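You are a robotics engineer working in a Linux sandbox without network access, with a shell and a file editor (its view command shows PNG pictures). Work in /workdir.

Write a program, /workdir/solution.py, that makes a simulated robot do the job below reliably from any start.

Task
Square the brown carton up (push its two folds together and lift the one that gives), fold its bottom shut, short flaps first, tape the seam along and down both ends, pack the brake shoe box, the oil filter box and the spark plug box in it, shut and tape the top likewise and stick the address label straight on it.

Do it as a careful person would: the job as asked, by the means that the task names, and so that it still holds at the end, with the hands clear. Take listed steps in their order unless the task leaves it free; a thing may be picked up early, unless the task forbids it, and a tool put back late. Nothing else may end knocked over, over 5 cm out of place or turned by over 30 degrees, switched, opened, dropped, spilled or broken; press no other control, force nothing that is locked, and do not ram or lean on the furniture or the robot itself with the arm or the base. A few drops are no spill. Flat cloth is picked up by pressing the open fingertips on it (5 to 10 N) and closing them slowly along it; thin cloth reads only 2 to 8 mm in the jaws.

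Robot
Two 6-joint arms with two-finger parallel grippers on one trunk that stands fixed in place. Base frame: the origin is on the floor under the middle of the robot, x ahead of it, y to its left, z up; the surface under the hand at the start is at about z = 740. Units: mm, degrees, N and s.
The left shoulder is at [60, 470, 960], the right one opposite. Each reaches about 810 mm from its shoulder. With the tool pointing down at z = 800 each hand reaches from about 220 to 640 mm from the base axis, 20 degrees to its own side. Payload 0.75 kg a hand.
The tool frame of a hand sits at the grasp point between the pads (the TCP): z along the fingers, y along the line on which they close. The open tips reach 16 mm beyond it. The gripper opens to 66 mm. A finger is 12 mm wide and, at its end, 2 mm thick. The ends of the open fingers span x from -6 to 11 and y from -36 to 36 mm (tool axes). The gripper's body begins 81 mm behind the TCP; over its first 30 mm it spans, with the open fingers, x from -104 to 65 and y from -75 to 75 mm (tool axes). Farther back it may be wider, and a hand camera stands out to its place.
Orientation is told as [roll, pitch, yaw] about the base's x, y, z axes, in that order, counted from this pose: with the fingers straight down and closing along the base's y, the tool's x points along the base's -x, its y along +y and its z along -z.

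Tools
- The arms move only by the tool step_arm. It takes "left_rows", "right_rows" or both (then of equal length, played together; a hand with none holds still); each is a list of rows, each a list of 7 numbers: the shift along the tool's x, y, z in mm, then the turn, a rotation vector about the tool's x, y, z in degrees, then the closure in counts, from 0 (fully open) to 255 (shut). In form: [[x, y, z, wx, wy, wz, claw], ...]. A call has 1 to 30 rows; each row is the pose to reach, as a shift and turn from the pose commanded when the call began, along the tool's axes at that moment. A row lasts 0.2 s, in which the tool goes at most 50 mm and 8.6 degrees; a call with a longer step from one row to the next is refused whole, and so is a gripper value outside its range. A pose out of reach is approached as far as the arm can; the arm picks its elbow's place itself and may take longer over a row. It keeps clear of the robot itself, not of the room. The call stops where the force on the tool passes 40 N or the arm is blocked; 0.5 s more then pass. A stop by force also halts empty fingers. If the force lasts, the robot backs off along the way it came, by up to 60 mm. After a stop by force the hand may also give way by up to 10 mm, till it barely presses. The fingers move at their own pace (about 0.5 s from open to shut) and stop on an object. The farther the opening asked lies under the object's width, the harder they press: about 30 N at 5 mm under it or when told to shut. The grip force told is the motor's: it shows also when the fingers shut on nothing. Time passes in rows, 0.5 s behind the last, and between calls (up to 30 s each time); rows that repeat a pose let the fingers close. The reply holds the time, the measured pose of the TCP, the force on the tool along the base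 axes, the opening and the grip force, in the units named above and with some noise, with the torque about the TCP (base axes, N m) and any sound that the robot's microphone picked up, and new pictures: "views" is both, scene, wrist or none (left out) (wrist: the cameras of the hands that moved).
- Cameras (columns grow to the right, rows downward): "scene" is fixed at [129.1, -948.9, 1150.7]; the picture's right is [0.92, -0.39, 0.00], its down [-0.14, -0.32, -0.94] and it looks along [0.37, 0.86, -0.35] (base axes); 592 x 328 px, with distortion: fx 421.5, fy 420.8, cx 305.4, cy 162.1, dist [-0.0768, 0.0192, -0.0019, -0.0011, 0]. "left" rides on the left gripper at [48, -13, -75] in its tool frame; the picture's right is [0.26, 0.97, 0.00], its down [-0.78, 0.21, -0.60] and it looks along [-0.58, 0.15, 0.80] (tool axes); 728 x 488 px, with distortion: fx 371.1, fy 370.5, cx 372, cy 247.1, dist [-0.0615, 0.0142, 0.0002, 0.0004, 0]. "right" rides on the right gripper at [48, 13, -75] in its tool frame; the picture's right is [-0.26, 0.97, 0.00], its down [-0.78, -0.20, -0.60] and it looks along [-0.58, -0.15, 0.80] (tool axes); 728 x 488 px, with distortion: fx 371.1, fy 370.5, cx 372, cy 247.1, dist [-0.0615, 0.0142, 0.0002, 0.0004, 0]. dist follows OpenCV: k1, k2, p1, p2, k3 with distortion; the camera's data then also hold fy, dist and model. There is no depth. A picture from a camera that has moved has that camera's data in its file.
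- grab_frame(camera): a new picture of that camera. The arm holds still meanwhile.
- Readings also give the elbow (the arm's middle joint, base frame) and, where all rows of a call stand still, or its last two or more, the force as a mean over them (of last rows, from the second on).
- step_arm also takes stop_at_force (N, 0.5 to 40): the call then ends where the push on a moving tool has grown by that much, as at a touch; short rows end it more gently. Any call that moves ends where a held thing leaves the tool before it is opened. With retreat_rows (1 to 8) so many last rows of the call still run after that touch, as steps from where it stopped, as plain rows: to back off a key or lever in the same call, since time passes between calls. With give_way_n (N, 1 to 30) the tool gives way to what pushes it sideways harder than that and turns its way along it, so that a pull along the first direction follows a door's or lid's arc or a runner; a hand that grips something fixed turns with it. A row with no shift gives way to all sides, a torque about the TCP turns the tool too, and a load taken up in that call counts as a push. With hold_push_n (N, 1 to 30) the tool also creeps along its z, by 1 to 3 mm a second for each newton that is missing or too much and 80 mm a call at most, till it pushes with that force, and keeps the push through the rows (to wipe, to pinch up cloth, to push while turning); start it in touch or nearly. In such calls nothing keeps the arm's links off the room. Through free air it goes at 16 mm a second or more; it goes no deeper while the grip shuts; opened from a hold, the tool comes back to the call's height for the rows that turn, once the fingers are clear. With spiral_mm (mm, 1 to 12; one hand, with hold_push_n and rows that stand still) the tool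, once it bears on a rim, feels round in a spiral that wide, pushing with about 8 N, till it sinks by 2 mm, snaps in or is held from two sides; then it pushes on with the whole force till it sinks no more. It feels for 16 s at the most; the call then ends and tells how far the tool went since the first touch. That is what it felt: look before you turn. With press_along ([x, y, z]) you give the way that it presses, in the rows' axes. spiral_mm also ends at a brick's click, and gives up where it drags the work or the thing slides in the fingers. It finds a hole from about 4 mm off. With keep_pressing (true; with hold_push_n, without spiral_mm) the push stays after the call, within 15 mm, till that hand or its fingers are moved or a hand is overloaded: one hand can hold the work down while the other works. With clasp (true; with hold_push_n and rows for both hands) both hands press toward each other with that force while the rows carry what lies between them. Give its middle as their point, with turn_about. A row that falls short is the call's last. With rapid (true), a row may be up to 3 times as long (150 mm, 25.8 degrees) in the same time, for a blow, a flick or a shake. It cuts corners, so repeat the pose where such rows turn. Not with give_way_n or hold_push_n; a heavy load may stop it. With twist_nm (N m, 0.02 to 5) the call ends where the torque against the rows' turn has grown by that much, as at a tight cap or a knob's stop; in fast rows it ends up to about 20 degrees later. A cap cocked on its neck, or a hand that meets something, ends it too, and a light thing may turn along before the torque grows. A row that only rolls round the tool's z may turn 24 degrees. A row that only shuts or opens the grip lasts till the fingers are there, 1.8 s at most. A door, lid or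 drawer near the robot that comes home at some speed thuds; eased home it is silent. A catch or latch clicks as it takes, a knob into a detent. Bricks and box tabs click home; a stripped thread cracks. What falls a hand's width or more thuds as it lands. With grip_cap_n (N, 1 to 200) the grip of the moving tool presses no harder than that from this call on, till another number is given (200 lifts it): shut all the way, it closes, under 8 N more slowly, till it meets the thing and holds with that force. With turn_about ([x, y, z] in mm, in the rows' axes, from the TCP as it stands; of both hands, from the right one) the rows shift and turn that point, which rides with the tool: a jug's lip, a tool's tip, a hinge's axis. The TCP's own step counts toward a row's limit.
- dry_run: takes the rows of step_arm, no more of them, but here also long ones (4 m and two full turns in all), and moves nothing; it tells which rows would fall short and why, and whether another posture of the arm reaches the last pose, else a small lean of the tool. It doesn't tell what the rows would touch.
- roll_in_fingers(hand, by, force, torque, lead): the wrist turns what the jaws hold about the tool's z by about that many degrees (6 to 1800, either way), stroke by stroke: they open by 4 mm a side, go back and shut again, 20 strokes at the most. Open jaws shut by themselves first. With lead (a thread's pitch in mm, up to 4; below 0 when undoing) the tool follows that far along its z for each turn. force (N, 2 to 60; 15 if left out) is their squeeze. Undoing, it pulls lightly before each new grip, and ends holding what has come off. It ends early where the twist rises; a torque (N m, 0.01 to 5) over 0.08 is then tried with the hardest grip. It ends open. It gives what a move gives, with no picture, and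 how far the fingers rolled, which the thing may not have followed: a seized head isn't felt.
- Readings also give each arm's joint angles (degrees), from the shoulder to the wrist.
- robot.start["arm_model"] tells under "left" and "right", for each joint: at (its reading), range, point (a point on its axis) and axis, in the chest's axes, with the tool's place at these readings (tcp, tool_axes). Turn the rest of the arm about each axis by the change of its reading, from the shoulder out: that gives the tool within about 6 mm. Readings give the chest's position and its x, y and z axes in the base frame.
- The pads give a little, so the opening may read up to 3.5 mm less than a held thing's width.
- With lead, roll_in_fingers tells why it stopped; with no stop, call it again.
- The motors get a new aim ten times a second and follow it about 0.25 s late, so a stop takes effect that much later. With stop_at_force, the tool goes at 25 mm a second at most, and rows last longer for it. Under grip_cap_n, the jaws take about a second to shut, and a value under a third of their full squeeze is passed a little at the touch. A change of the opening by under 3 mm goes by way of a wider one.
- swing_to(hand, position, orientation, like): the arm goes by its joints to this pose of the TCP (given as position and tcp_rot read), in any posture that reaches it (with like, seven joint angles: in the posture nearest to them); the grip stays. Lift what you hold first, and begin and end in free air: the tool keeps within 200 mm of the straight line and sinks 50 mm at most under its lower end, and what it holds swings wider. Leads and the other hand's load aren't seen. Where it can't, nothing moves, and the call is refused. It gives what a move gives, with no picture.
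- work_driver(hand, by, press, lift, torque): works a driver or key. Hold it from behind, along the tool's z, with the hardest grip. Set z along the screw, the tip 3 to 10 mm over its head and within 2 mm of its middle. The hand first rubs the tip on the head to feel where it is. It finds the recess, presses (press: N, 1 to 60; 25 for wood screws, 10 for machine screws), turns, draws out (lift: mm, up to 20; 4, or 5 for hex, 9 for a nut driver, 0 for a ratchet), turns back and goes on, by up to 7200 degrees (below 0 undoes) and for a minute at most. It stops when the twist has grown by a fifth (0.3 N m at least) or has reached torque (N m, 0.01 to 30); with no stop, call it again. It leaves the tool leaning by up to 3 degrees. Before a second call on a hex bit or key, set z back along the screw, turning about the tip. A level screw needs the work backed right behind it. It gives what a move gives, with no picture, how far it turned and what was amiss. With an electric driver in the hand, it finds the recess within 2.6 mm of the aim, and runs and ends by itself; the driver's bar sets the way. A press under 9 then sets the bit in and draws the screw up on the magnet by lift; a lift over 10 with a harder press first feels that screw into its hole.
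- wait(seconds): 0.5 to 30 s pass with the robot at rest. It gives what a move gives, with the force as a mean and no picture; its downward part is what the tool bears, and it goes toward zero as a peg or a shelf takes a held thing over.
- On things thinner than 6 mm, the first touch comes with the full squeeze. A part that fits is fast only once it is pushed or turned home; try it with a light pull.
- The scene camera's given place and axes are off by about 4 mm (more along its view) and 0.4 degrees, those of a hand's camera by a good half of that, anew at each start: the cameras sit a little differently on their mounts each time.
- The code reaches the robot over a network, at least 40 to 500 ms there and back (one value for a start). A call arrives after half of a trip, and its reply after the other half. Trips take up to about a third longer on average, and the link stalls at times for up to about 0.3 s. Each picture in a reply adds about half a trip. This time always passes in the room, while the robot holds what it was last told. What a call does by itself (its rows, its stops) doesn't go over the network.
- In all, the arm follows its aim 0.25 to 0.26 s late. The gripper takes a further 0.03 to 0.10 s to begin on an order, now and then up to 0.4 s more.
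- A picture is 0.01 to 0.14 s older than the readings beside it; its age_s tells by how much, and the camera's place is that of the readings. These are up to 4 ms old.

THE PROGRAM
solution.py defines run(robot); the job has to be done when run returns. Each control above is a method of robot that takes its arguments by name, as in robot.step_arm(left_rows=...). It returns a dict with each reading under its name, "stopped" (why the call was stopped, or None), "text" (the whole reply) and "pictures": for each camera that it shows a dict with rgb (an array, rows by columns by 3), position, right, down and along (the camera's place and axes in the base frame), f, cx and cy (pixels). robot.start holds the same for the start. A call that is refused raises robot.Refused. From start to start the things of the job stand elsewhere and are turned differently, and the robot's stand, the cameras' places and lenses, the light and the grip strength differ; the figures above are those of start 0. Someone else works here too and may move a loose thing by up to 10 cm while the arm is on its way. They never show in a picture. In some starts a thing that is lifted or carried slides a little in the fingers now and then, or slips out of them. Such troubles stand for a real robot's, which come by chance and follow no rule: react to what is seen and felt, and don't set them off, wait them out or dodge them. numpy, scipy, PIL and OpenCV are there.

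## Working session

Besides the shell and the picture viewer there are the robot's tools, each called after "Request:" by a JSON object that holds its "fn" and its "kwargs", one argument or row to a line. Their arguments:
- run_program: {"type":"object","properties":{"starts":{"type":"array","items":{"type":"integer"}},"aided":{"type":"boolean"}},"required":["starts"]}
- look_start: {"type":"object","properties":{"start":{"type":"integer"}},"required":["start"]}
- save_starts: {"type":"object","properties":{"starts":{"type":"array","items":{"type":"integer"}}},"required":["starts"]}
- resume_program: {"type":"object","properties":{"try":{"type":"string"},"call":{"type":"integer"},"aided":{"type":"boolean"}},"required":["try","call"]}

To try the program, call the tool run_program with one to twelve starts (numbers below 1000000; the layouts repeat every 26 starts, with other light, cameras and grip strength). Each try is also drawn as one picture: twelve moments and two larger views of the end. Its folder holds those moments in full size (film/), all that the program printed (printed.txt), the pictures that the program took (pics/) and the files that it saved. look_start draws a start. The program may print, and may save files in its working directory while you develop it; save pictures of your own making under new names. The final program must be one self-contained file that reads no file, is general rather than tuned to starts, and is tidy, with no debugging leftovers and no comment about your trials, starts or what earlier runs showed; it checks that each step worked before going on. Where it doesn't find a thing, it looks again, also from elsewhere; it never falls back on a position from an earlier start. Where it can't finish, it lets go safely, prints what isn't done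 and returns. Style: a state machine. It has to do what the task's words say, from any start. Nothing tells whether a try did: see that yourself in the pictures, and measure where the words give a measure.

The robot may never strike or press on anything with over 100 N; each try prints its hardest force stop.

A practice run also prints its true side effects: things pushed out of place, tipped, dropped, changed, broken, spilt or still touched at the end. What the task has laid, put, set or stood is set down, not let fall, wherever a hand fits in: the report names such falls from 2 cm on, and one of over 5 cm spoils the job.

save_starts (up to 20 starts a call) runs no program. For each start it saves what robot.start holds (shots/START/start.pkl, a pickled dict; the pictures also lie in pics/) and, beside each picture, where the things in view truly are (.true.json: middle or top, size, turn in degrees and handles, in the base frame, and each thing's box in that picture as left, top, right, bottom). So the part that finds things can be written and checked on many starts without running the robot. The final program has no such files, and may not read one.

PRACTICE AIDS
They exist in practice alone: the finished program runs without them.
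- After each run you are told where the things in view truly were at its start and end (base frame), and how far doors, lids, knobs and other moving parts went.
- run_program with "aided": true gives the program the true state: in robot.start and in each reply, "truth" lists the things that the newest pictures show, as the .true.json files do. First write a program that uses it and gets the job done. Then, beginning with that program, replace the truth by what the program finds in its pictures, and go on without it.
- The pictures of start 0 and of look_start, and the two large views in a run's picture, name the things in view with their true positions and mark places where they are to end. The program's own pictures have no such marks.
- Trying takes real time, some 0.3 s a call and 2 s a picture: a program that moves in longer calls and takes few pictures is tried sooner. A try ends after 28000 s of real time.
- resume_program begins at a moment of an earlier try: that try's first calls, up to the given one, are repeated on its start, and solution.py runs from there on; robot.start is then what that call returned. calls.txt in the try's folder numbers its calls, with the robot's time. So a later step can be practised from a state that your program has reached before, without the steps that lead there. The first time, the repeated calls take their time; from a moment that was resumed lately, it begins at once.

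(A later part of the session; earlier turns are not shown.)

```bash
cd /workdir/fin; wc -l *.py; cat job.py | sed -n 1,420p
```

```text
    23 cal.py
   224 eye.py
   199 geo.py
   827 job.py
   166 kin.py
   228 mot.py
    73 obj.py
   243 per.py
   121 pln.py
    32 vis.py
   415 way.py
  2551 total


GUN_NAME, FEEDER_NAME, LABEL_NAME = 'tape gun', 'label feeder', 'address label'
TAPING_SPOT, PACKING_SPOT, SQUARING_SPOT = vec(400, -90), vec(380, -10), vec(410, -170)
TAPING_YAWS, PACKING_YAWS = (-107, -101, -113, -95), (-100, -90, -110)
PATIENCE = 8
LANDING_ERRORS = ((5, 5, 1), (5, -5, -1), (-5, 5, -1), (-5, -5, 1))
SEAM = np.arange(-102.0, 103, 6)
GLANCE_FROM = {'left': vec(-0.25, 0.65, 0.75), 'right': vec(-0.25, -0.65, 0.75)}


def need(condition, otherwise):
    if not condition:
        raise Trouble(otherwise)
    return condition


def effort(steps, carton):
    """What it costs to do these steps with the carton so; infinite if one cannot be done."""
    total = 0.0
    for step in steps:
        total += cost_of(step(carton))
        if total == math.inf:
            break
    return total


class Bench:
    """The robot at its table: where things are, and the moves that the steps of the job have in common."""

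    def __init__(self, robot):
        self.body = Body(robot)
        self.eyes, self.arm = Eyes(self.body), self.body.arm
        self.things, self.packed, self.edges, self.carton, self.shunned = {}, {}, [], None, []
        self.hold, self.gun_home, self.gun_left = USUAL_HOLD.copy(), None, None

    def thing(self, name):
        return self.things.get(name) or self.packed[name].at(self.carton.T @ self.packed[name].T)

    def blocks(self, *without):
        without += tuple(arm.holds for arm in self.arm.values())
        return [b for name in (*self.things, *self.packed) if name not in without for b in self.thing(name).blocks()]

    def planner(self, *without):
        return Planner(self.arm, self.blocks(*without))

    def on_table(self, points):
        """How far points are from the table's edges."""
        return np.min([-apply(inv(edge), points)[..., 0] for edge in self.edges], 0)

    def begin(self, plan, exactly=False):
        """The hands go to the starts of their runs, if need be after the idle ones have made way."""
        blocks = self.blocks() + self.carton.blocks()
        for made_way in (False, True):
            try:
                for hand, run in need(plan, 'the arms find no way to do it').items():
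                    self.body.travel(hand, run.q[0], blocks, None if self.arm[hand].holds else run.widths[0])
                return self.body.settle(*plan) if exactly else None
            except NoWay:
                if made_way:
                    raise
                self.park()

    def park(self):
        for hand, arm in self.arm.items():
            if not arm.press.any() and not arm.holds:
                self.body.travel(hand, PARK, self.blocks() + self.carton.blocks())

    def views_of(self, target, hands=HANDS, ranges=(330, 280, 390), sides=GLANCE_FROM):
        """Pictures of a place from those of these hands that are free, and from the fixed camera."""
        free, plan = [hand for hand, arm in self.arm.items() if not arm.press.any() and not arm.holds], {}
        blocks = self.blocks() + self.carton.blocks() + [b for hand in HANDS if hand not in free for b in self.arm[hand].blocks()]
        for hand in (hand for hand in hands if hand in free):
            run = Planner(self.arm, blocks).viewpoint(hand, target, sides[hand], ranges)
            with contextlib.suppress(NoWay):
                if run:
                    self.begin({hand: run})
                    plan[hand] = self.eyes.look(hand)
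        return [*plan.values(), self.eyes.look('scene')]

    def glance(self, aside=NO_PUSH, guesses=()):
        """Looks where the carton is and how it is folded, perhaps as in one of the guesses; gives the pictures."""
        for ranges in ((330, 280, 390), (450, 390, 330)):
            views = self.views_of(self.carton.T[:3, 3] + aside, ranges=ranges)
            carton, fit = find_carton(views, [self.carton, *guesses], solids(self.blocks(*self.packed)))
            if fit.support > 0.45:
                self.carton = carton
                self.watch(views[-1:])
                return views
        raise Trouble('the carton is not to be seen')

    def watch(self, views):
        """Notes the loose things that someone has moved; gives their names."""
        moved = []
        for name in (name for name in (GUN_NAME, FEEDER_NAME, *BOXES) if name in self.things):
            found = strayed(views, self.things[name], solids(self.blocks(name, LABEL_NAME, 'leaflet', *self.packed) + self.carton.blocks()))
            if found:
                self.note(name, found)
                moved.append(name)
        if GUN_NAME in moved:
            self.gun_home = self.gun_left = self.things[GUN_NAME].T
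        return moved

    def approach(self, plan):
        """Goes to the start of a plan, and sees that the carton and the other things are still where they were."""
        self.begin(plan)
        views, around = [self.eyes.look('scene')], solids(self.blocks(*self.packed))
        _, here = fit_carton(views, self.carton, around)
        if here.support < 0.5:
            carton, there = fit_carton(views, self.carton, around, 130)
            if there.support > max(0.55, here.support + 0.2) and apart(carton.T, self.carton.T)[0] > 15:
                self.carton = carton
                raise Trouble('the carton has been moved')
        for name in self.watch(views):
            raise Trouble(f'the {name} has been moved')

    def search(self, name):
        """Looks for a thing on the table or in the carton, first where it was."""
        thing, around = self.thing(name), solids(self.blocks(name) + self.carton.blocks())
        for target in (thing.T[:3, 3], self.carton.T[:3, 3], vec(380, 250 if name in BOXES else -500, TABLE)):
            views = self.views_of(target, sides={hand: side + EZ for hand, side in GLANCE_FROM.items()})
            if name in BOXES:
                barred = [(self.things[GUN_NAME].T[:3, 3], 200)]
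                tries = [find_box(views, box, around, barred) for box in (BOXES[name], *BOXES[name].tumbled())]
            else:
                tries = [locate(views, thing, around, 130, range(-40, 41, 10))]
            found, fit = max(tries, key=lambda pair: pair[1].count * pair[1].support)
            if fit.support > thing.sure and fit.count > 20:
                return self.note(name, found)
        raise Trouble(f'the {name} is not to be seen')

    def note(self, name, thing):
        self.things.pop(name, None)
        self.packed.pop(name, None)
        if name in BOXES and self.carton.contains(thing.T[:3, 3]):
            self.packed[name] = thing.at(inv(self.carton.T) @ raised(thing.T, max(TABLE + FLOOR - thing.T[2, 3], 0)))
        else:
            self.things[name] = thing
        if name == FEEDER_NAME and LABEL_NAME in self.things:
            self.things[LABEL_NAME] = JUTTING_LABEL.at(thing.T)

    def sight(self, name, hand):
        """The hand's camera tells where exactly a thing is; gives the shift from where it was thought to be, or None."""
        before = self.thing(name)
        thing, fit = locate([self.eyes.look(hand)], before, solids(self.blocks(name) + self.carton.blocks()))
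        if fit.support < thing.sure or fit.count < 15:
            return None
        self.note(name, thing)
        return thing.T @ inv(before.T)

    def close_in(self, name, hand, run):
        """Goes to the start of a run that takes hold of a thing, and gives its poses for where the thing proves to be."""
        self.begin({hand: need(run, f'the {name} is out of reach')})
        shift = self.sight(name, hand)
        if shift is None:
            self.search(name)
            raise Trouble(f'the {name} has been moved')
        return shift @ np.array(run.poses)

    def spots(self, carton, near, yaws):
        """Places where the carton would stand clear, with what speaks against each, the best first."""
        blocks, found = self.blocks(*self.packed), []
        for dx, dy, yaw in itertools.product(range(-80, 81, 20), range(-140, 101, 20), yaws):
            there = carton.moved(*(near + (dx, dy)), carton.yaw + wrap(yaw - carton.yaw, 180))
            gap = min(there.gap(blocks), self.on_table(there.T[:3, 3]) - (58 if carton.shear < 15 else 85))
            if gap > 8 and all(np.linalg.norm(there.T[:2, 3] - place) > 25 for place in self.shunned):
                found.append((math.hypot(dx, dy) / 20 + abs(yaw - yaws[0]) / 5 + max(0, 45 - gap) / 5, there))
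        return sorted(found, key=lambda pair: pair[0])

    def best_spot(self, carton, steps, near, yaws):
        """Another place for the carton, where the steps can be done even if it ends a little beside it."""
        others = [pair for pair in self.spots(carton, near, yaws) if (np.array(apart(pair[1].T, self.carton.T)) > (10, 4)).any()]
        tried = ((against + effort(steps, there), there) for against, there in others[:150])
        good, fair = (pair for pair in tried if pair[0] < math.inf), []
        for _ in range(2):
            for cost, there in sorted(itertools.islice(good, 4), key=lambda pair: pair[0]):
                misses = sum(effort(steps, there.but(shifted(there.T, error))) == math.inf for error in LANDING_ERRORS)
                if not misses:
                    return there
                fair.append((cost + 30 * misses, there))
        return min(need(fair, 'there is no place where the arms can work on the carton'), key=lambda pair: pair[0])[1]

    def arrange(self, steps, near, yaws):
        """Slides the carton to where the steps can be done, unless they can be done where it is."""
        for _ in range(3):
            if effort(steps, self.carton) < math.inf:
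                return
            self.slide_to(self.best_spot(self.carton, steps, near, yaws))
        raise Trouble('the carton does not get to where the arms can work on it')

    def sliding(self, goal, pivot, turn):
        """The legs of a slide, with a new pair of walls between the fingertips for each quarter turn: plans and ends."""
        planner, start, legs = self.planner(*self.packed), self.carton.yaw, [(None, self.carton)]
        cuts = sorted((yaw for yaw in range(-585, 586, 90) if 14 < (yaw - start) * np.sign(turn) < abs(turn) - 14), reverse=bool(turn < 0))
        for yaw in (*cuts, start + turn):
            carton, at = legs[-1][1], (pivot if yaw in cuts else goal).T[:2, 3]
            legs.append((planner.slide(carton, *at, wrap(yaw - carton.yaw)), carton.moved(*at, yaw)))
            if not legs[-1][0]:
                return None
        return legs[1:]

    def slide_to(self, goal):
        turn = wrap(goal.yaw - self.carton.yaw)
        roomy = sorted(self.spots(self.carton, TAPING_SPOT, [0])[:24], key=lambda pair: 2 * pair[0] - self.swing_room(pair[1]))
        pivots = [there for _, there in roomy[::3]] + [self.carton, goal] if abs(turn) > 28 else [goal]
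        turns_tried = [turn, turn - math.copysign(360, turn)] if abs(turn) > 150 else [turn]
        ways = filter(None, (self.sliding(goal, pivot, turn) for pivot in pivots for turn in turns_tried))
        legs = min(itertools.islice(ways, 3), key=lambda legs: sum(cost_of(plan) for plan, _ in legs), default=None)
        self.shunned = [] if legs else [*self.shunned, goal.T[:2, 3]]
        for plan, there in need(legs, 'there is no way to slide the carton to its place'):
            self.approach(plan)
            count = len(plan['left'].poses)
            self.body.play(plan, 1, 2, speed=5)
            self.body.play(plan, 3, count - 3)
            self.carton = there
            self.body.play(plan, count - 2, count - 1)
        self.glance()

    def swing_room(self, carton):
        """How much room the carton has to turn where it stands, as far as that matters."""
        column = carton.T[:3, 3] * (1, 1, 0) + np.outer((770, 810, 850), EZ)
        return distances(column, [*self.blocks(*self.packed), ROBOT_STAND], 165, -np.inf).min()

    def tipping(self, end, goal):
        """The best way to bring one end of the carton up, if it can be done ending at the goal: the plan and the path."""
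        planner, best = self.planner(), (math.inf, None, None)
        here, there = (*self.carton.T[:2, 3], 0), (*goal.T[:2, 3], wrap(goal.yaw - self.carton.yaw, 180))
        others = [(x, y, wrap(yaw - self.carton.yaw, 180)) for yaw in (90, 78, 102) for y in (-110, -170, -50) for x in (370, 330, 410, 450)]
        for count, via in enumerate((here, there, *others)):
            for height, to in itertools.product((14, 44), (there, via)):
                against = height / 3 + 25 * (to != there)
                for path in tippings(self.carton, end, via, to, height):
                    plan = planner.carry(path) if against + 20 < best[0] else None
                    best = min(best, (against + cost_of(plan), plan, path), key=lambda option: option[0])
            if best[0] < 45 + 3 * count:
                break
        return best[1:]

    def tip_over(self, end, steps, near, yaws):
        """Lifts the carton, turns it with that end up and sets it down where the steps can be done."""
        here = (*self.carton.T[:2, 3], 0)
        turned = next(tippings(self.carton, end, here, here))[-1].over_table()
        plan, path = self.tipping(end, self.best_spot(turned, steps, near, yaws))
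        if not plan:
            self.slide_to(self.best_spot(self.carton, [], TAPING_SPOT - (30, 20), [-90]))
            raise Trouble('the carton could not be lifted where it stood')
        self.approach(plan)
        count = len(plan['left'].poses)
        self.body.play(plan, 1, 2, speed=4, hold=2)
        self.body.play(plan, 3, count - 4, speed=10)
        self.carton = path[-1].over_table()
        self.body.play(plan, count - 3, count - 1, speed=4)
        self.glance()
        need(end * self.carton.T[2, 1] > 0.9, 'the carton has not come to stand on its end')

    def free_places(self, name, ys, best):
        """Places for a box on the table, well clear of all else; with their costs and the box's rim at each."""
        places, _, rim = footprints(self.thing(name), range(230, 561, 20), ys, range(0, 180, 30), raised(np.eye(4), TABLE + 3))
        rim = rim + TABLE * EZ
        gap = distances(rim, self.blocks(name) + self.carton.blocks() + [ROBOT_STAND], 70, -np.inf).min(1)
        keep = (self.on_table(rim).min(1) > 20) & (gap > 25)
        return places[keep], ((70 - gap) / 6 + np.linalg.norm(places[:, :2, 3] - best, axis=1) / 40)[keep], rim[keep]

    def move_box(self, name, places, costs):
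        """Takes a box from above and sets it down at the best of these places, or else where both hands reach it."""
        box = self.thing(name)
        for places, costs in ((places, costs), self.free_places(name, range(-10, 200, 15), (300, 150))[:2]):
            tried = [(*self.planner(name).shift_box(hand, box, places, costs, self.carton), hand) for hand in HANDS]
            _, pick, put, hand = min(tried, key=lambda option: option[0])
            if pick:
                break
        need(pick, f'there is no way to bring the {name} to its place')
        pick.widths[0] = OPEN
        arm, (over, at, up) = self.arm[hand], self.close_in(name, hand, pick)
        self.body.move({hand: blend(at, over, 0.4)}, widths={hand: pick.widths[1]})
        self.body.settle(hand)
        self.body.move({hand: at}, speed=5)
        box = self.thing(name)
        need(abs(self.body.grip(hand, SHUT) - box.size[1]) < 7, f'the fingers have missed the {name}')
        held = box.at(inv(pick.grip))
        arm.holds, arm.held, arm.load = name, held.blocks(), (0.1, 10 * EZ)
        try:
            self.body.move({hand: up})
            self.begin({hand: put})
            need(arm.width > box.size[1] - 7, f'the {name} has slipped out of the fingers')
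            self.body.move({hand: put.poses[1]})
            self.body.settle(hand)
            self.body.move({hand: put.poses[2]}, speed=5)
        except Trouble:
            if arm.width > box.size[1] - 7:
                self.body.move({hand: raised(arm.goal, 20)})
                self.body.travel(hand, pick.q[2], self.blocks() + self.carton.blocks())
                self.body.move({hand: [up, raised(at, 2)]})
            raise
        landed = put.poses[2] @ held.T
        self.note(name, box.at(pose((*landed[:2, 3], TABLE + (landed[2, 3] > TABLE + 20) * (landed[2, 3] - TABLE - 3)), rz(heading(landed[:3, 0])))))
        arm.empty()
        self.body.grip(hand, put.widths[2])
        self.body.move({hand: put.poses[0]})
        self.body.grip(hand, OPEN)
        if self.sight(name, hand) is None:
            self.search(name)

    def set_aside(self):
        """Boxes that lie where the carton or the hands will be are moved away."""
        zones = [(TAPING_SPOT, 175), (PACKING_SPOT, 185)]
        if self.carton.shear < 60:
            zones += [(apply(self.carton.T, (-235, 0, 0))[:2], 105), (SQUARING_SPOT + (0, 235), 105)]

        def freedom(points):
            return np.min([np.linalg.norm(points[..., :2] - middle, axis=-1) - radius for middle, radius in zones], 0)

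        for name in (name for name in BOXES if name in self.things):
            for _ in range(2):
                if freedom(self.things[name].rim()).min() < 0:
                    places, costs, rim = self.free_places(name, range(150, 451, 20), (360, 280))
                    free = freedom(rim).min(1)
                    self.move_box(name, places[free > 10], (costs + np.maximum(50 - free, 0) / 10)[free > 10])

    def take_gun(self):
        arm = self.arm['right']
        pick = self.planner(GUN_NAME).pick_gun(self.things[GUN_NAME].T)
        if pick:
            pick.widths[0] = OPEN
        over, at, *lift, tilted = self.close_in(GUN_NAME, 'right', pick)
        self.body.move({'right': blend(at, over, 0.5)}, widths={'right': 54})
        self.body.settle('right')
        self.body.move({'right': at}, speed=6)
        need(16 < self.body.grip('right', SHUT) < 28, 'the fingers have missed the tape gun')
        found = self.things.pop(GUN_NAME).T
        if apart(found, self.gun_left)[0] > 22:
            self.gun_home = found
        arm.holds, arm.load = GUN_NAME, (0.25, 0 * EZ)
        self.body.move({'right': lift}, speed=10)
        arm.load, self.hold = (0.46, 110 * EZ), np.append(USUAL_HOLD[:3], (USUAL_HOLD[3] - 8, 0))
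        self.see_gun((8, 0.6, 5, 10, 5))
        # The gun keeps its slant as the hand tilts on, which brings the handle in line with the fingers.
        more = np.clip(USUAL_HOLD[3] - self.hold[3], 0, 16)
        self.body.move({'right': blend(lift[-1], tilted, more / 16)}, speed=10)
        self.hold[3] += more

    def see_gun(self, doubt=(5, 0.6, 3, 3, 4)):
        """The right hand's camera tells how the gun sits in the fingers."""
        arm = self.arm['right']
        need(arm.width > 14, 'the tape gun has slipped out of the fingers')
        found, fit = fit_hold(self.eyes.look('right'), arm.actual, arm.width, self.hold, doubt)
        if fit.count > 20:
            self.hold = found
        arm.held, arm.point = GUN.at(gun_in_hand(self.hold)).blocks(), apply(gun_in_hand(self.hold), ROLLER)

    def carry_gun(self, goal):
        blocks = self.carton.blocks() + self.arm['left'].blocks()
        run = need(self.planner().carry_gun(goal, self.hold, blocks), 'there is no way for the tape gun')
        self.body.move({'right': run.poses}, speed=16, turn=5)
        self.body.settle('right')
        self.see_gun((5, 0.6, 3, 7, 4))

    def lay_gun(self):
        arm, planner = self.arm['right'], self.planner()
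        self.carry_gun(need(planner.lay_gun(self.gun_home, self.hold), 'there is no way to lay the tape gun down').poses[0])
        run = need(planner.lay_gun(self.gun_home, self.hold, arm.q), 'there is no way to lay the tape gun down')
        self.body.move({'right': run.poses[:2]})
        arm.load = (0.25, 0 * EZ)
        self.body.move({'right': run.poses[2:]}, speed=10)
        self.leave_gun()

    def leave_gun(self):
        """The right hand comes away from the gun, which lies on the table, and sees where it is."""
        arm = self.arm['right']
        arm.empty()
        self.things[GUN_NAME] = GUN.at(self.gun_home)
        self.body.grip('right', OPEN)
        self.body.move({'right': raised(arm.goal, 80)}, speed=12)
        if self.sight(GUN_NAME, 'right') is None:
            self.search(GUN_NAME)
        self.gun_left = self.things[GUN_NAME].T

    def lift_off(self, hand, height=30.0):
        self.body.move(press={hand: NO_PUSH})
        self.body.move({hand: raised(self.arm[hand].goal, height)})

    def feel_table(self, plan):
        """Each hand, over the table at its run's second pose, touches it; the run is raised or lowered to suit."""
        poses = {hand: run.poses[1] for hand, run in plan.items()}

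        def height(T):
            return apply(T, np.array(list(itertools.product((-1.5, 8.5), (-2, 2), [15]))))[:, 2].min() - TABLE

        for depth in (4, 8, 12):
            self.body.move({hand: raised(T, -height(T) - depth) for hand, T in poses.items()}, speed=2, hold=1)
            if all(self.arm[hand].lag()[2] > 2 for hand in plan):
                break
        for hand, run in plan.items():
            level = height(self.arm[hand].actual)
            run.poses = [raised(T, level) for T in run.poses]


class Job(Bench):
    """The state machine. Each state does one step, checks it and gives the next; after trouble it is entered again."""

    def __init__(self, robot):
        super().__init__(robot)
        self.taped_walls, self.bare, self.squeeze = {BOTTOM: set(), TOP: set()}, {BOTTOM: SEAM, TOP: SEAM}, 22.0
        self.label_grip, self.label_place, self.labelled = None, None, False
        self.troubles = collections.Counter()

    @property
    def end(self):
        return TOP if self.carton.T[2, 1] > 0 else BOTTOM

    def survey(self):
        views = []
        self.body.travel('right', PARK, UNSEEN, OPEN)
        for hand in HANDS:
            for q in SURVEY[hand]:
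                self.body.travel(hand, vec(*q), UNSEEN, OPEN)
                views.append(self.eyes.look(hand))
            self.body.travel(hand, PARK, UNSEEN)
        views.append(self.eyes.look('scene'))
        self.eyes.learn_cameras(views)
```

```bash
cd /workdir/fin; sed -n 420,830p job.py
```

```text
        self.eyes.learn_cameras(views)
        flat = FLAT.at(pose((*thickest(views, 'card', TABLE + 8, 240), TABLE), rz(-60)))
        things = {'carton': locate(views[-1:], flat, (), 80, range(-90, 90, 10), 12)[0]}
        self.eyes.calibrate(views, things, (70, 45, 25, 14), 14)
        things[GUN_NAME], things[FEEDER_NAME] = find_gun(views)[0], find_feeder(views)[0]
        for name, box in BOXES.items():
            things[name] = find_box(views, box, (), [(things[GUN_NAME].T[:3, 3], 200)])[0]
        need(self.eyes.calibrate(views, things, (20, 12, 8, 5, 3, 3), 7) > 0.55, 'the pictures do not agree')
        self.carton = Carton(things.pop('carton').T).over_table()
        self.things, self.edges = things, find_table(views)
        things[LABEL_NAME] = JUTTING_LABEL.at(things[FEEDER_NAME].T)
        things['leaflet'] = find_leaflet(views, self.blocks() + self.carton.blocks())
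        for name in (GUN_NAME, FEEDER_NAME, *BOXES):
            if locate(views, things[name])[1].support < things[name].sure:
                self.search(name)
        self.gun_home = self.gun_left = things[GUN_NAME].T
        return self.make_room

    def make_room(self):
        self.set_aside()
        return self.square

    def square(self):
        for good_enough in (30, 45, 60, 90):
            if self.carton.shear > 15 or not self.drag_flat(good_enough):
                break
        plan = self.planner().square(self.carton, self.squeeze)
        self.approach(plan)
        self.body.play(plan, 1, 1, speed=6)
        if self.carton.shear < 15:
            self.feel_table(plan)
        self.body.play(plan, 1, 2, speed=5)
        flat = self.span()
        self.body.play(plan, 3, 4, speed=5, hold=3)
        self.body.play(plan, 5, 5, speed=5)
        if self.carton.shear < 10 and flat - self.span() < 6:
            self.body.move({hand: run.poses[3] for hand, run in plan.items()}, {hand: run.pushes[5] for hand, run in plan.items()})
            self.body.move({hand: run.poses[0] for hand, run in plan.items()}, dict.fromkeys(HANDS, NO_PUSH))
            self.squeeze = min(self.squeeze + 2.5, 27)
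            raise Trouble('the carton has not opened')
        self.body.play(plan, 6, 14, speed=7, hold=5)
        self.body.play(plan, 15, 19, speed=8)
        self.carton = Carton(pose(self.carton.wall('front')[:3, 3], rz(self.carton.yaw)) @ pose(75 * EZ), 86).over_table()
        self.glance()
        need(self.carton.shear > 76, 'the carton has not stayed square')
        return self.stand

    def span(self):
        """The distance between the fingertips of the two hands."""
        return np.linalg.norm(np.subtract(*(apply(arm.actual, (-1.5, 0, 15)) for arm in self.arm.values())))

    def drag_flat(self, good_enough):
        """Draws the flat carton toward a better place for squaring it up; tells whether there was one."""
        planner = self.planner()
        now = cost_of(planner.square(self.carton)) + abs(self.carton.yaw + 93) / 2
        if now < good_enough:
            return False
        goal = self.best_spot(self.carton, [planner.square], SQUARING_SPOT, (-93, -87, -99))
        goal = goal.moved(*goal.T[:2, 3], -93 + wrap(goal.yaw + 93, 180))
        if now < cost_of(planner.square(goal)) + 15:
            return False
        here, turn = self.carton.T[:2, 3], wrap(goal.yaw - self.carton.yaw)
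        shift = goal.T[:2, 3] - here
        legs = [(*(here + shift * (x, y)), share * turn) for x in (1, 0.5) for y in (1, 0.5, 0) for share in (1, 0.5, 0)]
        legs.sort(key=lambda leg: np.linalg.norm(goal.T[:2, 3] - leg[:2]) + 4 * abs(turn - leg[2]))
        plan, leg = next(((plan, leg) for leg in legs for plan in [planner.drag(self.carton, *leg)] if plan), (None, None))
        self.approach(plan)
        count = len(plan['right'].poses)
        self.body.play(plan, 1, 1, speed=4, hold=2)
        self.body.play(plan, 2, count - 2, speed=7)
        self.body.catch_up(*plan)
        self.carton = self.carton.moved(leg[0], leg[1], self.carton.yaw + leg[2])
        self.body.move(press=dict.fromkeys(plan, NO_PUSH))
        self.body.play(plan, count - 1, count - 1)
        self.glance()
        return True

    def tacked(self, end):
        """Whether the long flaps stay down."""
        return min(self.carton.flaps[side, end] for side in LONG_SIDES) > 80

    def strip_start(self, carton, end):
        """Where the next strip begins: a little before the first bare place that it can cover."""
        bare = self.bare[end] * (seam(carton)[:3, 0] @ carton.T[:3, 0])
        return float(np.clip(min(bare[bare > -25], default=100) - 35, -55, 45))

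    def taping(self, end):
        """The steps that the next strip of tape takes, the cheapest to plan first."""
        with_gun, planner = self.planner(GUN_NAME, *self.packed), self.planner(*self.packed)
        return [lambda k: with_gun.tape(k.folded(SIDES, end, 90), self.strip_start(k, end), self.hold),
                lambda k: with_gun.brace(k.folded(SIDES, end, 90)),
                planner.hold if self.tacked(end) else lambda k: planner.long_flaps(k.folded(SHORT_SIDES, end, 88), end)]

    def shutting(self, end):
        return self.taping(end) + [lambda k: self.planner(*self.packed).short_flaps(k, end)]

    def stand(self):
        if self.carton.T[2, 1] > -0.9:
            self.tip_over(BOTTOM, self.shutting(BOTTOM), TAPING_SPOT, TAPING_YAWS)
        return self.fold_short

    def fold_short(self):
        end = self.end
        self.arrange(self.shutting(end), TAPING_SPOT, TAPING_YAWS)
        plan = self.planner(*self.packed).short_flaps(self.carton, end)
        self.approach(plan)
        self.body.play(plan, 1, 7, speed=7)
        self.carton = self.carton.folded(SHORT_SIDES, end, 88)
        with contextlib.suppress(Stopped):
            self.body.play(plan, 8, 8, widths=dict.fromkeys(HANDS, 17), speed=7, hold=2)
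        pinched = max(arm.width for arm in self.arm.values()) < 30
        with contextlib.suppress(Stopped):
            self.body.move({h: run.poses[7] for h, run in plan.items()}, dict.fromkeys(HANDS, NO_PUSH), dict.fromkeys(HANDS, OPEN), speed=7)
        self.body.move({h: [run.poses[6], raised(run.poses[6], 30)] for h, run in plan.items()}, dict.fromkeys(HANDS, NO_PUSH), speed=10)
        self.glance()
        need(pinched, 'a short flap has not been folded far enough')
        return self.fold_long

    def fold_long(self):
        end = self.end
        self.arrange(self.taping(end), TAPING_SPOT, TAPING_YAWS)
        plan = self.planner(*self.packed).long_flaps(self.carton.folded(SHORT_SIDES, end, 88), end)
        self.approach(plan)
        self.body.play(plan, 1, 4, speed=6)
        if max(arm.lag() @ -unit(arm.press) for arm in self.arm.values()) > 22:
            self.fails(self.fold_long, 'a short flap stands in the way')
            self.let_go()
            self.glance()
            return self.fold_short
        self.body.play(plan, 5, 7, speed=6)
        self.carton = self.carton.folded(SIDES, end, 90)
        need(max(arm.lag()[2] for arm in self.arm.values()) < 12, 'the long flaps do not lie flat')
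        self.lift_off('right', 60)
        self.glance()
        return self.tape

    def tape(self):
        """One strip, from the top over the edge that faces the right hand and down that wall."""
        end = self.end
        if not self.arm['left'].press.any():
            self.arrange(self.taping(end), TAPING_SPOT, TAPING_YAWS)
            plan = self.planner(*self.packed).hold(self.carton)
            self.approach(plan)
            self.body.play(plan, 1, 2, speed=5)
        face, first = seam(self.carton), self.strip_start(self.carton, end)
        stages = strip(first)

        def roll(stage, play=None, braced=False, **how):
            """Plays a stage; the gun's play in the fingers changes to `play` on the way."""
            poses, pushes = [], []
            plays = np.linspace(self.hold[4], self.hold[4] if play is None else play, len(stage))
            for (x, z, lean, down, inward), self.hold[4] in zip(stage, plays):
                poses.append(gun_on(face, x, z, lean) @ inv(gun_in_hand(self.hold)))
                pushes.append(-down * EZ - inward * face[:3, 0])
            against = {'left': [-push - 0.3 * np.linalg.norm(push) * EZ for push in pushes]} if braced else {}
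            self.body.move({'right': poses}, {'right': pushes, **against}, **how)

        self.take_gun()
        self.carry_gun(need(self.planner(*self.packed).tape(self.carton, first, self.hold), 'the tape gun does not reach the seam')['right'].poses[0])
        roll(stages['hover'])
        hanging, arm = self.hold[4], self.arm['right']
        roll(stages['land'], PLAY_ON_TOP, speed=4, turn=2)
        for x, z, *rest in stages['along']:
            self.see_gun()
            resting = apply(inv(face) @ arm.actual, arm.point)[2]
            roll([(x, np.clip(resting, z - 8, z + 4), *rest)], speed=4)
        roll(stages['over'], hanging, speed=4, turn=2)
        self.see_gun()
        roll(stages['round'], speed=3)
        self.lift_off('left')
        brace = self.planner(*self.packed).brace(self.carton)
        self.begin(brace)
        self.body.play(brace, 1, 1, speed=5)
        roll(stages['against'], PLAY_ON_WALL, True, speed=3, turn=2)
        self.see_gun()
        roll(stages['down'], braced=True, speed=3)
        roll(stages['cut'], braced=True, speed=4, turn=2)
        self.body.move(press=dict.fromkeys(HANDS, NO_PUSH))
        roll(stages['away'], speed=6)
        self.body.play(brace, 0, 0)
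        self.lay_gun()
        return self.check_tape

    def check_tape(self):
        end, near = self.end, self.carton.facing('right', SHORT_SIDES)
        self.carton, *guesses = (self.carton.folded(LONG_SIDES, end, angle) for angle in (44, 90, 10))
        views = self.glance(seam(self.carton)[:3, :3] @ vec(70, 0, 20), guesses)
        if not self.tacked(end):
            return self.fold_long
        face = seam(self.carton)
        ahead = round(face[:3, 0] @ self.carton.T[:3, 0])
        self.bare[end] = self.bare[end][~tape_at(views, face, np.outer(ahead * self.bare[end], EX))]
        if tape_at(views, face, vec(113.5, 0, 0) - np.outer((12, 20, 28, 36), EZ)).all() and not (ahead * self.bare[end] > -25).any():
            self.taped_walls[end].add(near)
        else:
            self.fails(self.tape, 'the strip of tape is not complete')
            return self.tape
        if len(self.bare[end]):
            self.taped_walls[end] = {near}
        return self.turn if len(self.taped_walls[end]) == 1 else self.flip if end == BOTTOM else self.take_label

    def turn(self):
        """Half a turn brings the other end of the seam round to the right hand."""
        done = self.taped_walls[self.end]
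        if self.carton.facing('right', SHORT_SIDES) in done or abs(wrap(self.carton.yaw - TAPING_YAWS[0], 180)) > 40:
            yaw = TAPING_YAWS[0] + 180 * ('right' in done)
            self.slide_to(self.best_spot(self.carton.moved(*self.carton.T[:2, 3], yaw), self.taping(self.end), TAPING_SPOT, TAPING_YAWS))
            return self.turn
        return self.tape

    def packing(self):
        """The steps that packing takes: getting at the boxes that are still outside, and into the carton."""
        def fetch(name, carton):
            return next(self.planner(name, *self.packed).pick_box('left', self.thing(name), carton.folded(LONG_SIDES, TOP, -32)), None)

        planner = self.planner(*self.packed)
        return [planner.reach_inside, *[functools.partial(fetch, name) for name in BOXES if name not in self.packed], planner.spread]

    def flip(self):
        if self.carton.T[2, 1] < 0.9:
            self.tip_over(TOP, self.packing(), PACKING_SPOT, PACKING_YAWS)
        return self.spread

    def spread(self):
        self.arrange(self.packing(), PACKING_SPOT, PACKING_YAWS)
        plan = self.planner(*self.packed).spread(self.carton)
        self.approach(plan)
        self.body.play(plan, 1, 6, speed=6, hold=2)
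        self.body.play(plan, 7, 9)
        self.carton = self.carton.folded(LONG_SIDES, TOP, -32)
        self.glance()
        need(max(self.carton.flaps[side, TOP] for side in LONG_SIDES) < -18, 'the long flaps have not stayed apart')
        return self.pack

    def pack(self):
        for name in BOXES:
            box = self.thing(name)
            rim = apply(inv(seam(self.carton)), box.rim())
            if name not in self.packed or room_in_carton(rim, box.T[2, 3] + box.size[2])[1].min() < -4:
                self.arrange(self.packing()[:-1], PACKING_SPOT, PACKING_YAWS)
                others = [self.thing(mate) for mate in self.packed if mate != name]
                self.move_box(name, *places_in(self.carton, name, self.thing(name), others))
                return self.pack
        return self.fold_short

    def laying(self, carton, hand, grip):
        """The best way to lay the label, held so, on one half of the top: the plan and the place."""
        planner = self.planner(LABEL_NAME, *self.packed)
        places = [seam(carton) @ pose(0 * EX, rz(180 * (hand == 'right'))) @ pose((-20, side, 0)) for side in (-27, 27)]
        return min(((planner.lay_label(hand, place, grip, carton), place) for place in places), key=lambda pair: cost_of(pair[0]))

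    def pinching(self, carton, label):
        """The best way to take the label so that it can be laid: the plan and the grip."""
        planner, best = self.planner(LABEL_NAME, *self.packed), (math.inf, None, None)
        for grip, hand in itertools.product(itertools.product((0, -15, 15, -30, 30), (1, -1)), HANDS):
            pinch = planner.pinch_label(hand, label, grip, carton)
            if cost_of(pinch) < best[0]:
                best = min(best, (pinch.cost + cost_of(self.laying(carton, hand, grip)[0]), {hand: pinch}, grip), key=lambda option: option[0])
        return best[1:]

    def see_label(self):
        """Where the label lies on its feeder, and its frame for a pinch that keeps the fingertips off the feeder."""
        around = solids(self.carton.blocks())
        for _ in range(2):
            feeder = self.things[FEEDER_NAME].T
            views = self.views_of(apply(feeder @ LABEL, (-30, 0, 0)), ['left'], (220, 280, 340), {'left': vec(-0.5, 0.3, 0.8)})
            label, fit = locate(views[:1], FLAT_LABEL.at(feeder @ LABEL), around, 28, range(-15, 16, 5), 4)
            if fit.support > 0.5:
                body, fit = locate(views[:1], FEEDER_BODY.at(feeder), around + label.shape())
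                self.note(FEEDER_NAME, FEEDER.at(body.T if fit.support > body.sure else feeder))
                pushed_in = apply(inv(self.things[FEEDER_NAME].T @ LABEL), label.T[:3, 3])[0]
                return label, label.T @ pose(-np.clip(pushed_in - 8, 0, 10) * EX)
            self.search(FEEDER_NAME)
        raise Trouble('the label is not to be seen on its feeder')

    def take_label(self):
        label, pinched = self.see_label()
        if not self.pinching(self.carton, pinched)[0]:
            self.arrange([lambda k: self.pinching(k, pinched)[0]], TAPING_SPOT - (0, 40), (*PACKING_YAWS, -80))
            return self.take_label
        plan, self.label_grip = self.pinching(self.carton, pinched)
        self.approach(plan)
        hand, = plan
        self.body.play(plan, 1, 1)
        self.body.settle(hand)
        self.body.play(plan, 2, 2, speed=4)
        self.body.grip(hand, SHUT)
        self.body.play(plan, 3, 5, speed=5)
        _, fit = locate([self.eyes.look('scene')], label, solids(self.carton.blocks()))
        need(fit.support < 0.65 or fit.count < 14, 'the label has stayed on its feeder')
        del self.things[LABEL_NAME]
        self.arm[hand].holds, self.arm[hand].held = LABEL_NAME, [part((-35, 42), (-30, 30), (15, 110))]
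        return self.stick_label

    def stick_label(self):
        hand = next((hand for hand in HANDS if self.arm[hand].holds), None)
        if not hand:
            return self.press_label
        plan, self.label_place = self.laying(self.carton, hand, self.label_grip)
        mate = other(hand)
        bring, press = ({h: need(plan, 'there is no way to lay the label')[h]} for h in (hand, mate))
        self.approach(bring)
        self.body.play(bring, 1, 1, speed=5)
        self.arm[hand].empty()
        self.body.grip(hand, 12)
        self.body.travel(mate, plan[mate].q[1], self.blocks() + self.carton.blocks(), SHUT)
        self.body.settle(mate)
        self.body.play(press, 2, 3, speed=5)
        self.body.play(bring, 3, 5, speed=4)
        self.body.play(press, 4, 5)
        return self.press_label

    def press_label(self):
        self.park()
        for x in (-14, -44, 45):
            dab = self.planner().dab(apply(self.label_place, (x, 0, 0)), self.carton)
            self.begin(dab)
            self.body.play(dab, 1, 4, speed=5)
        views = self.glance()
        label, fit = locate(views, FLAT_LABEL.at(self.label_place), (), 40, range(-20, 21, 5), 5)
        self.label_place = label.T if fit.support > 0.3 else self.label_place
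        need(fit.support > 0.5, 'the label is not to be seen flat on the carton')
        self.labelled = abs(wrap(heading(label.T[:3, 0]) - self.carton.yaw, 180)) < 10
        return self.finish

    def finish(self):
        off, turned = apart(self.things[GUN_NAME].T, self.gun_home)
        if off > 35 or turned > 20:
            self.fails(self.finish, 'the tape gun is not at its place')
            self.take_gun()
            self.lay_gun()
            return self.finish
        self.park()

    def let_go(self):
        """Ends all pushes, draws the hands back and puts down what they hold."""
        right = self.arm['right']
        dropped = right.holds == GUN_NAME and right.width < 14
        for arm in self.arm.values():
            if arm.holds not in (GUN_NAME, LABEL_NAME) or arm is right and dropped:
                arm.empty()
        if dropped:
            self.things[GUN_NAME] = GUN.at(self.gun_home)
        self.body.move(press=dict.fromkeys(HANDS, NO_PUSH))
        for hand, arm in self.arm.items():
            with contextlib.suppress(Trouble):
                if not arm.holds and arm.width > 5:
                    self.body.grip(hand, min(arm.width + 12, OPEN))
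                self.body.move({hand: [raised(arm.goal, 6) @ pose(-8 * EZ), raised(arm.goal, 45) @ pose(-20 * EZ)]})
        if dropped:
            self.leave_gun()
        elif right.holds == GUN_NAME:
            self.see_gun((8, 0.6, 5, 10, 5))
            self.lay_gun()

    def fails(self, state, why):
        """Counts a state's troubles; too many end the job."""
        print(f'{state.__name__}: {why}')
        self.troubles[state.__name__] += 1

    def recover(self, state):
        """After trouble the hands let go and the carton is looked at; gives the state to go on with."""
        for _ in range(3):
            try:
                self.let_go()
                break
            except Exception as why:
                print(f'letting go: {why}')
            if state not in (self.survey, self.fold_long, self.tape):
                self.glance()
            if state not in (self.survey, self.pack):
                self.set_aside()
        return self.check_tape if state in (self.fold_long, self.tape) else state

    def undone(self):
        """What is still to do."""
        done = {'squaring the carton up': self.carton and self.carton.shear > 76,
                'shutting and taping the bottom': len(self.taped_walls[BOTTOM]) == 2,
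                **{f'packing the {name}': name in self.packed for name in BOXES},
                'shutting and taping the top': len(self.taped_walls[TOP]) == 2, 'sticking the label on straight': self.labelled}
        return [step for step, is_done in done.items() if not is_done]

    def run(self, state):
        visits = collections.Counter()
        while state and self.troubles[state.__name__] < PATIENCE and visits[state.__name__] < 4 * PATIENCE + 8:
            visits[state.__name__] += 1
            # A step that has gone wrong more than once is planned a little differently each time.
            for arm in self.arm.values():
                arm.whim = float(np.clip(self.troubles[state.__name__] - 1, 0, 3))
            try:
                state = self.enter(state)
            except Exception as why:
                self.fails(state, why)
                state = self.recover(state)
        if state and self.carton:
                self.let_go()
                self.park()
        print('Not done: ' + ', '.join(self.undone()) if self.undone() else 'The carton is packed, taped and labelled.')

    def enter(self, state):
        return state()


def run(robot):
    job = Job(robot)
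    job.run(job.survey)
```

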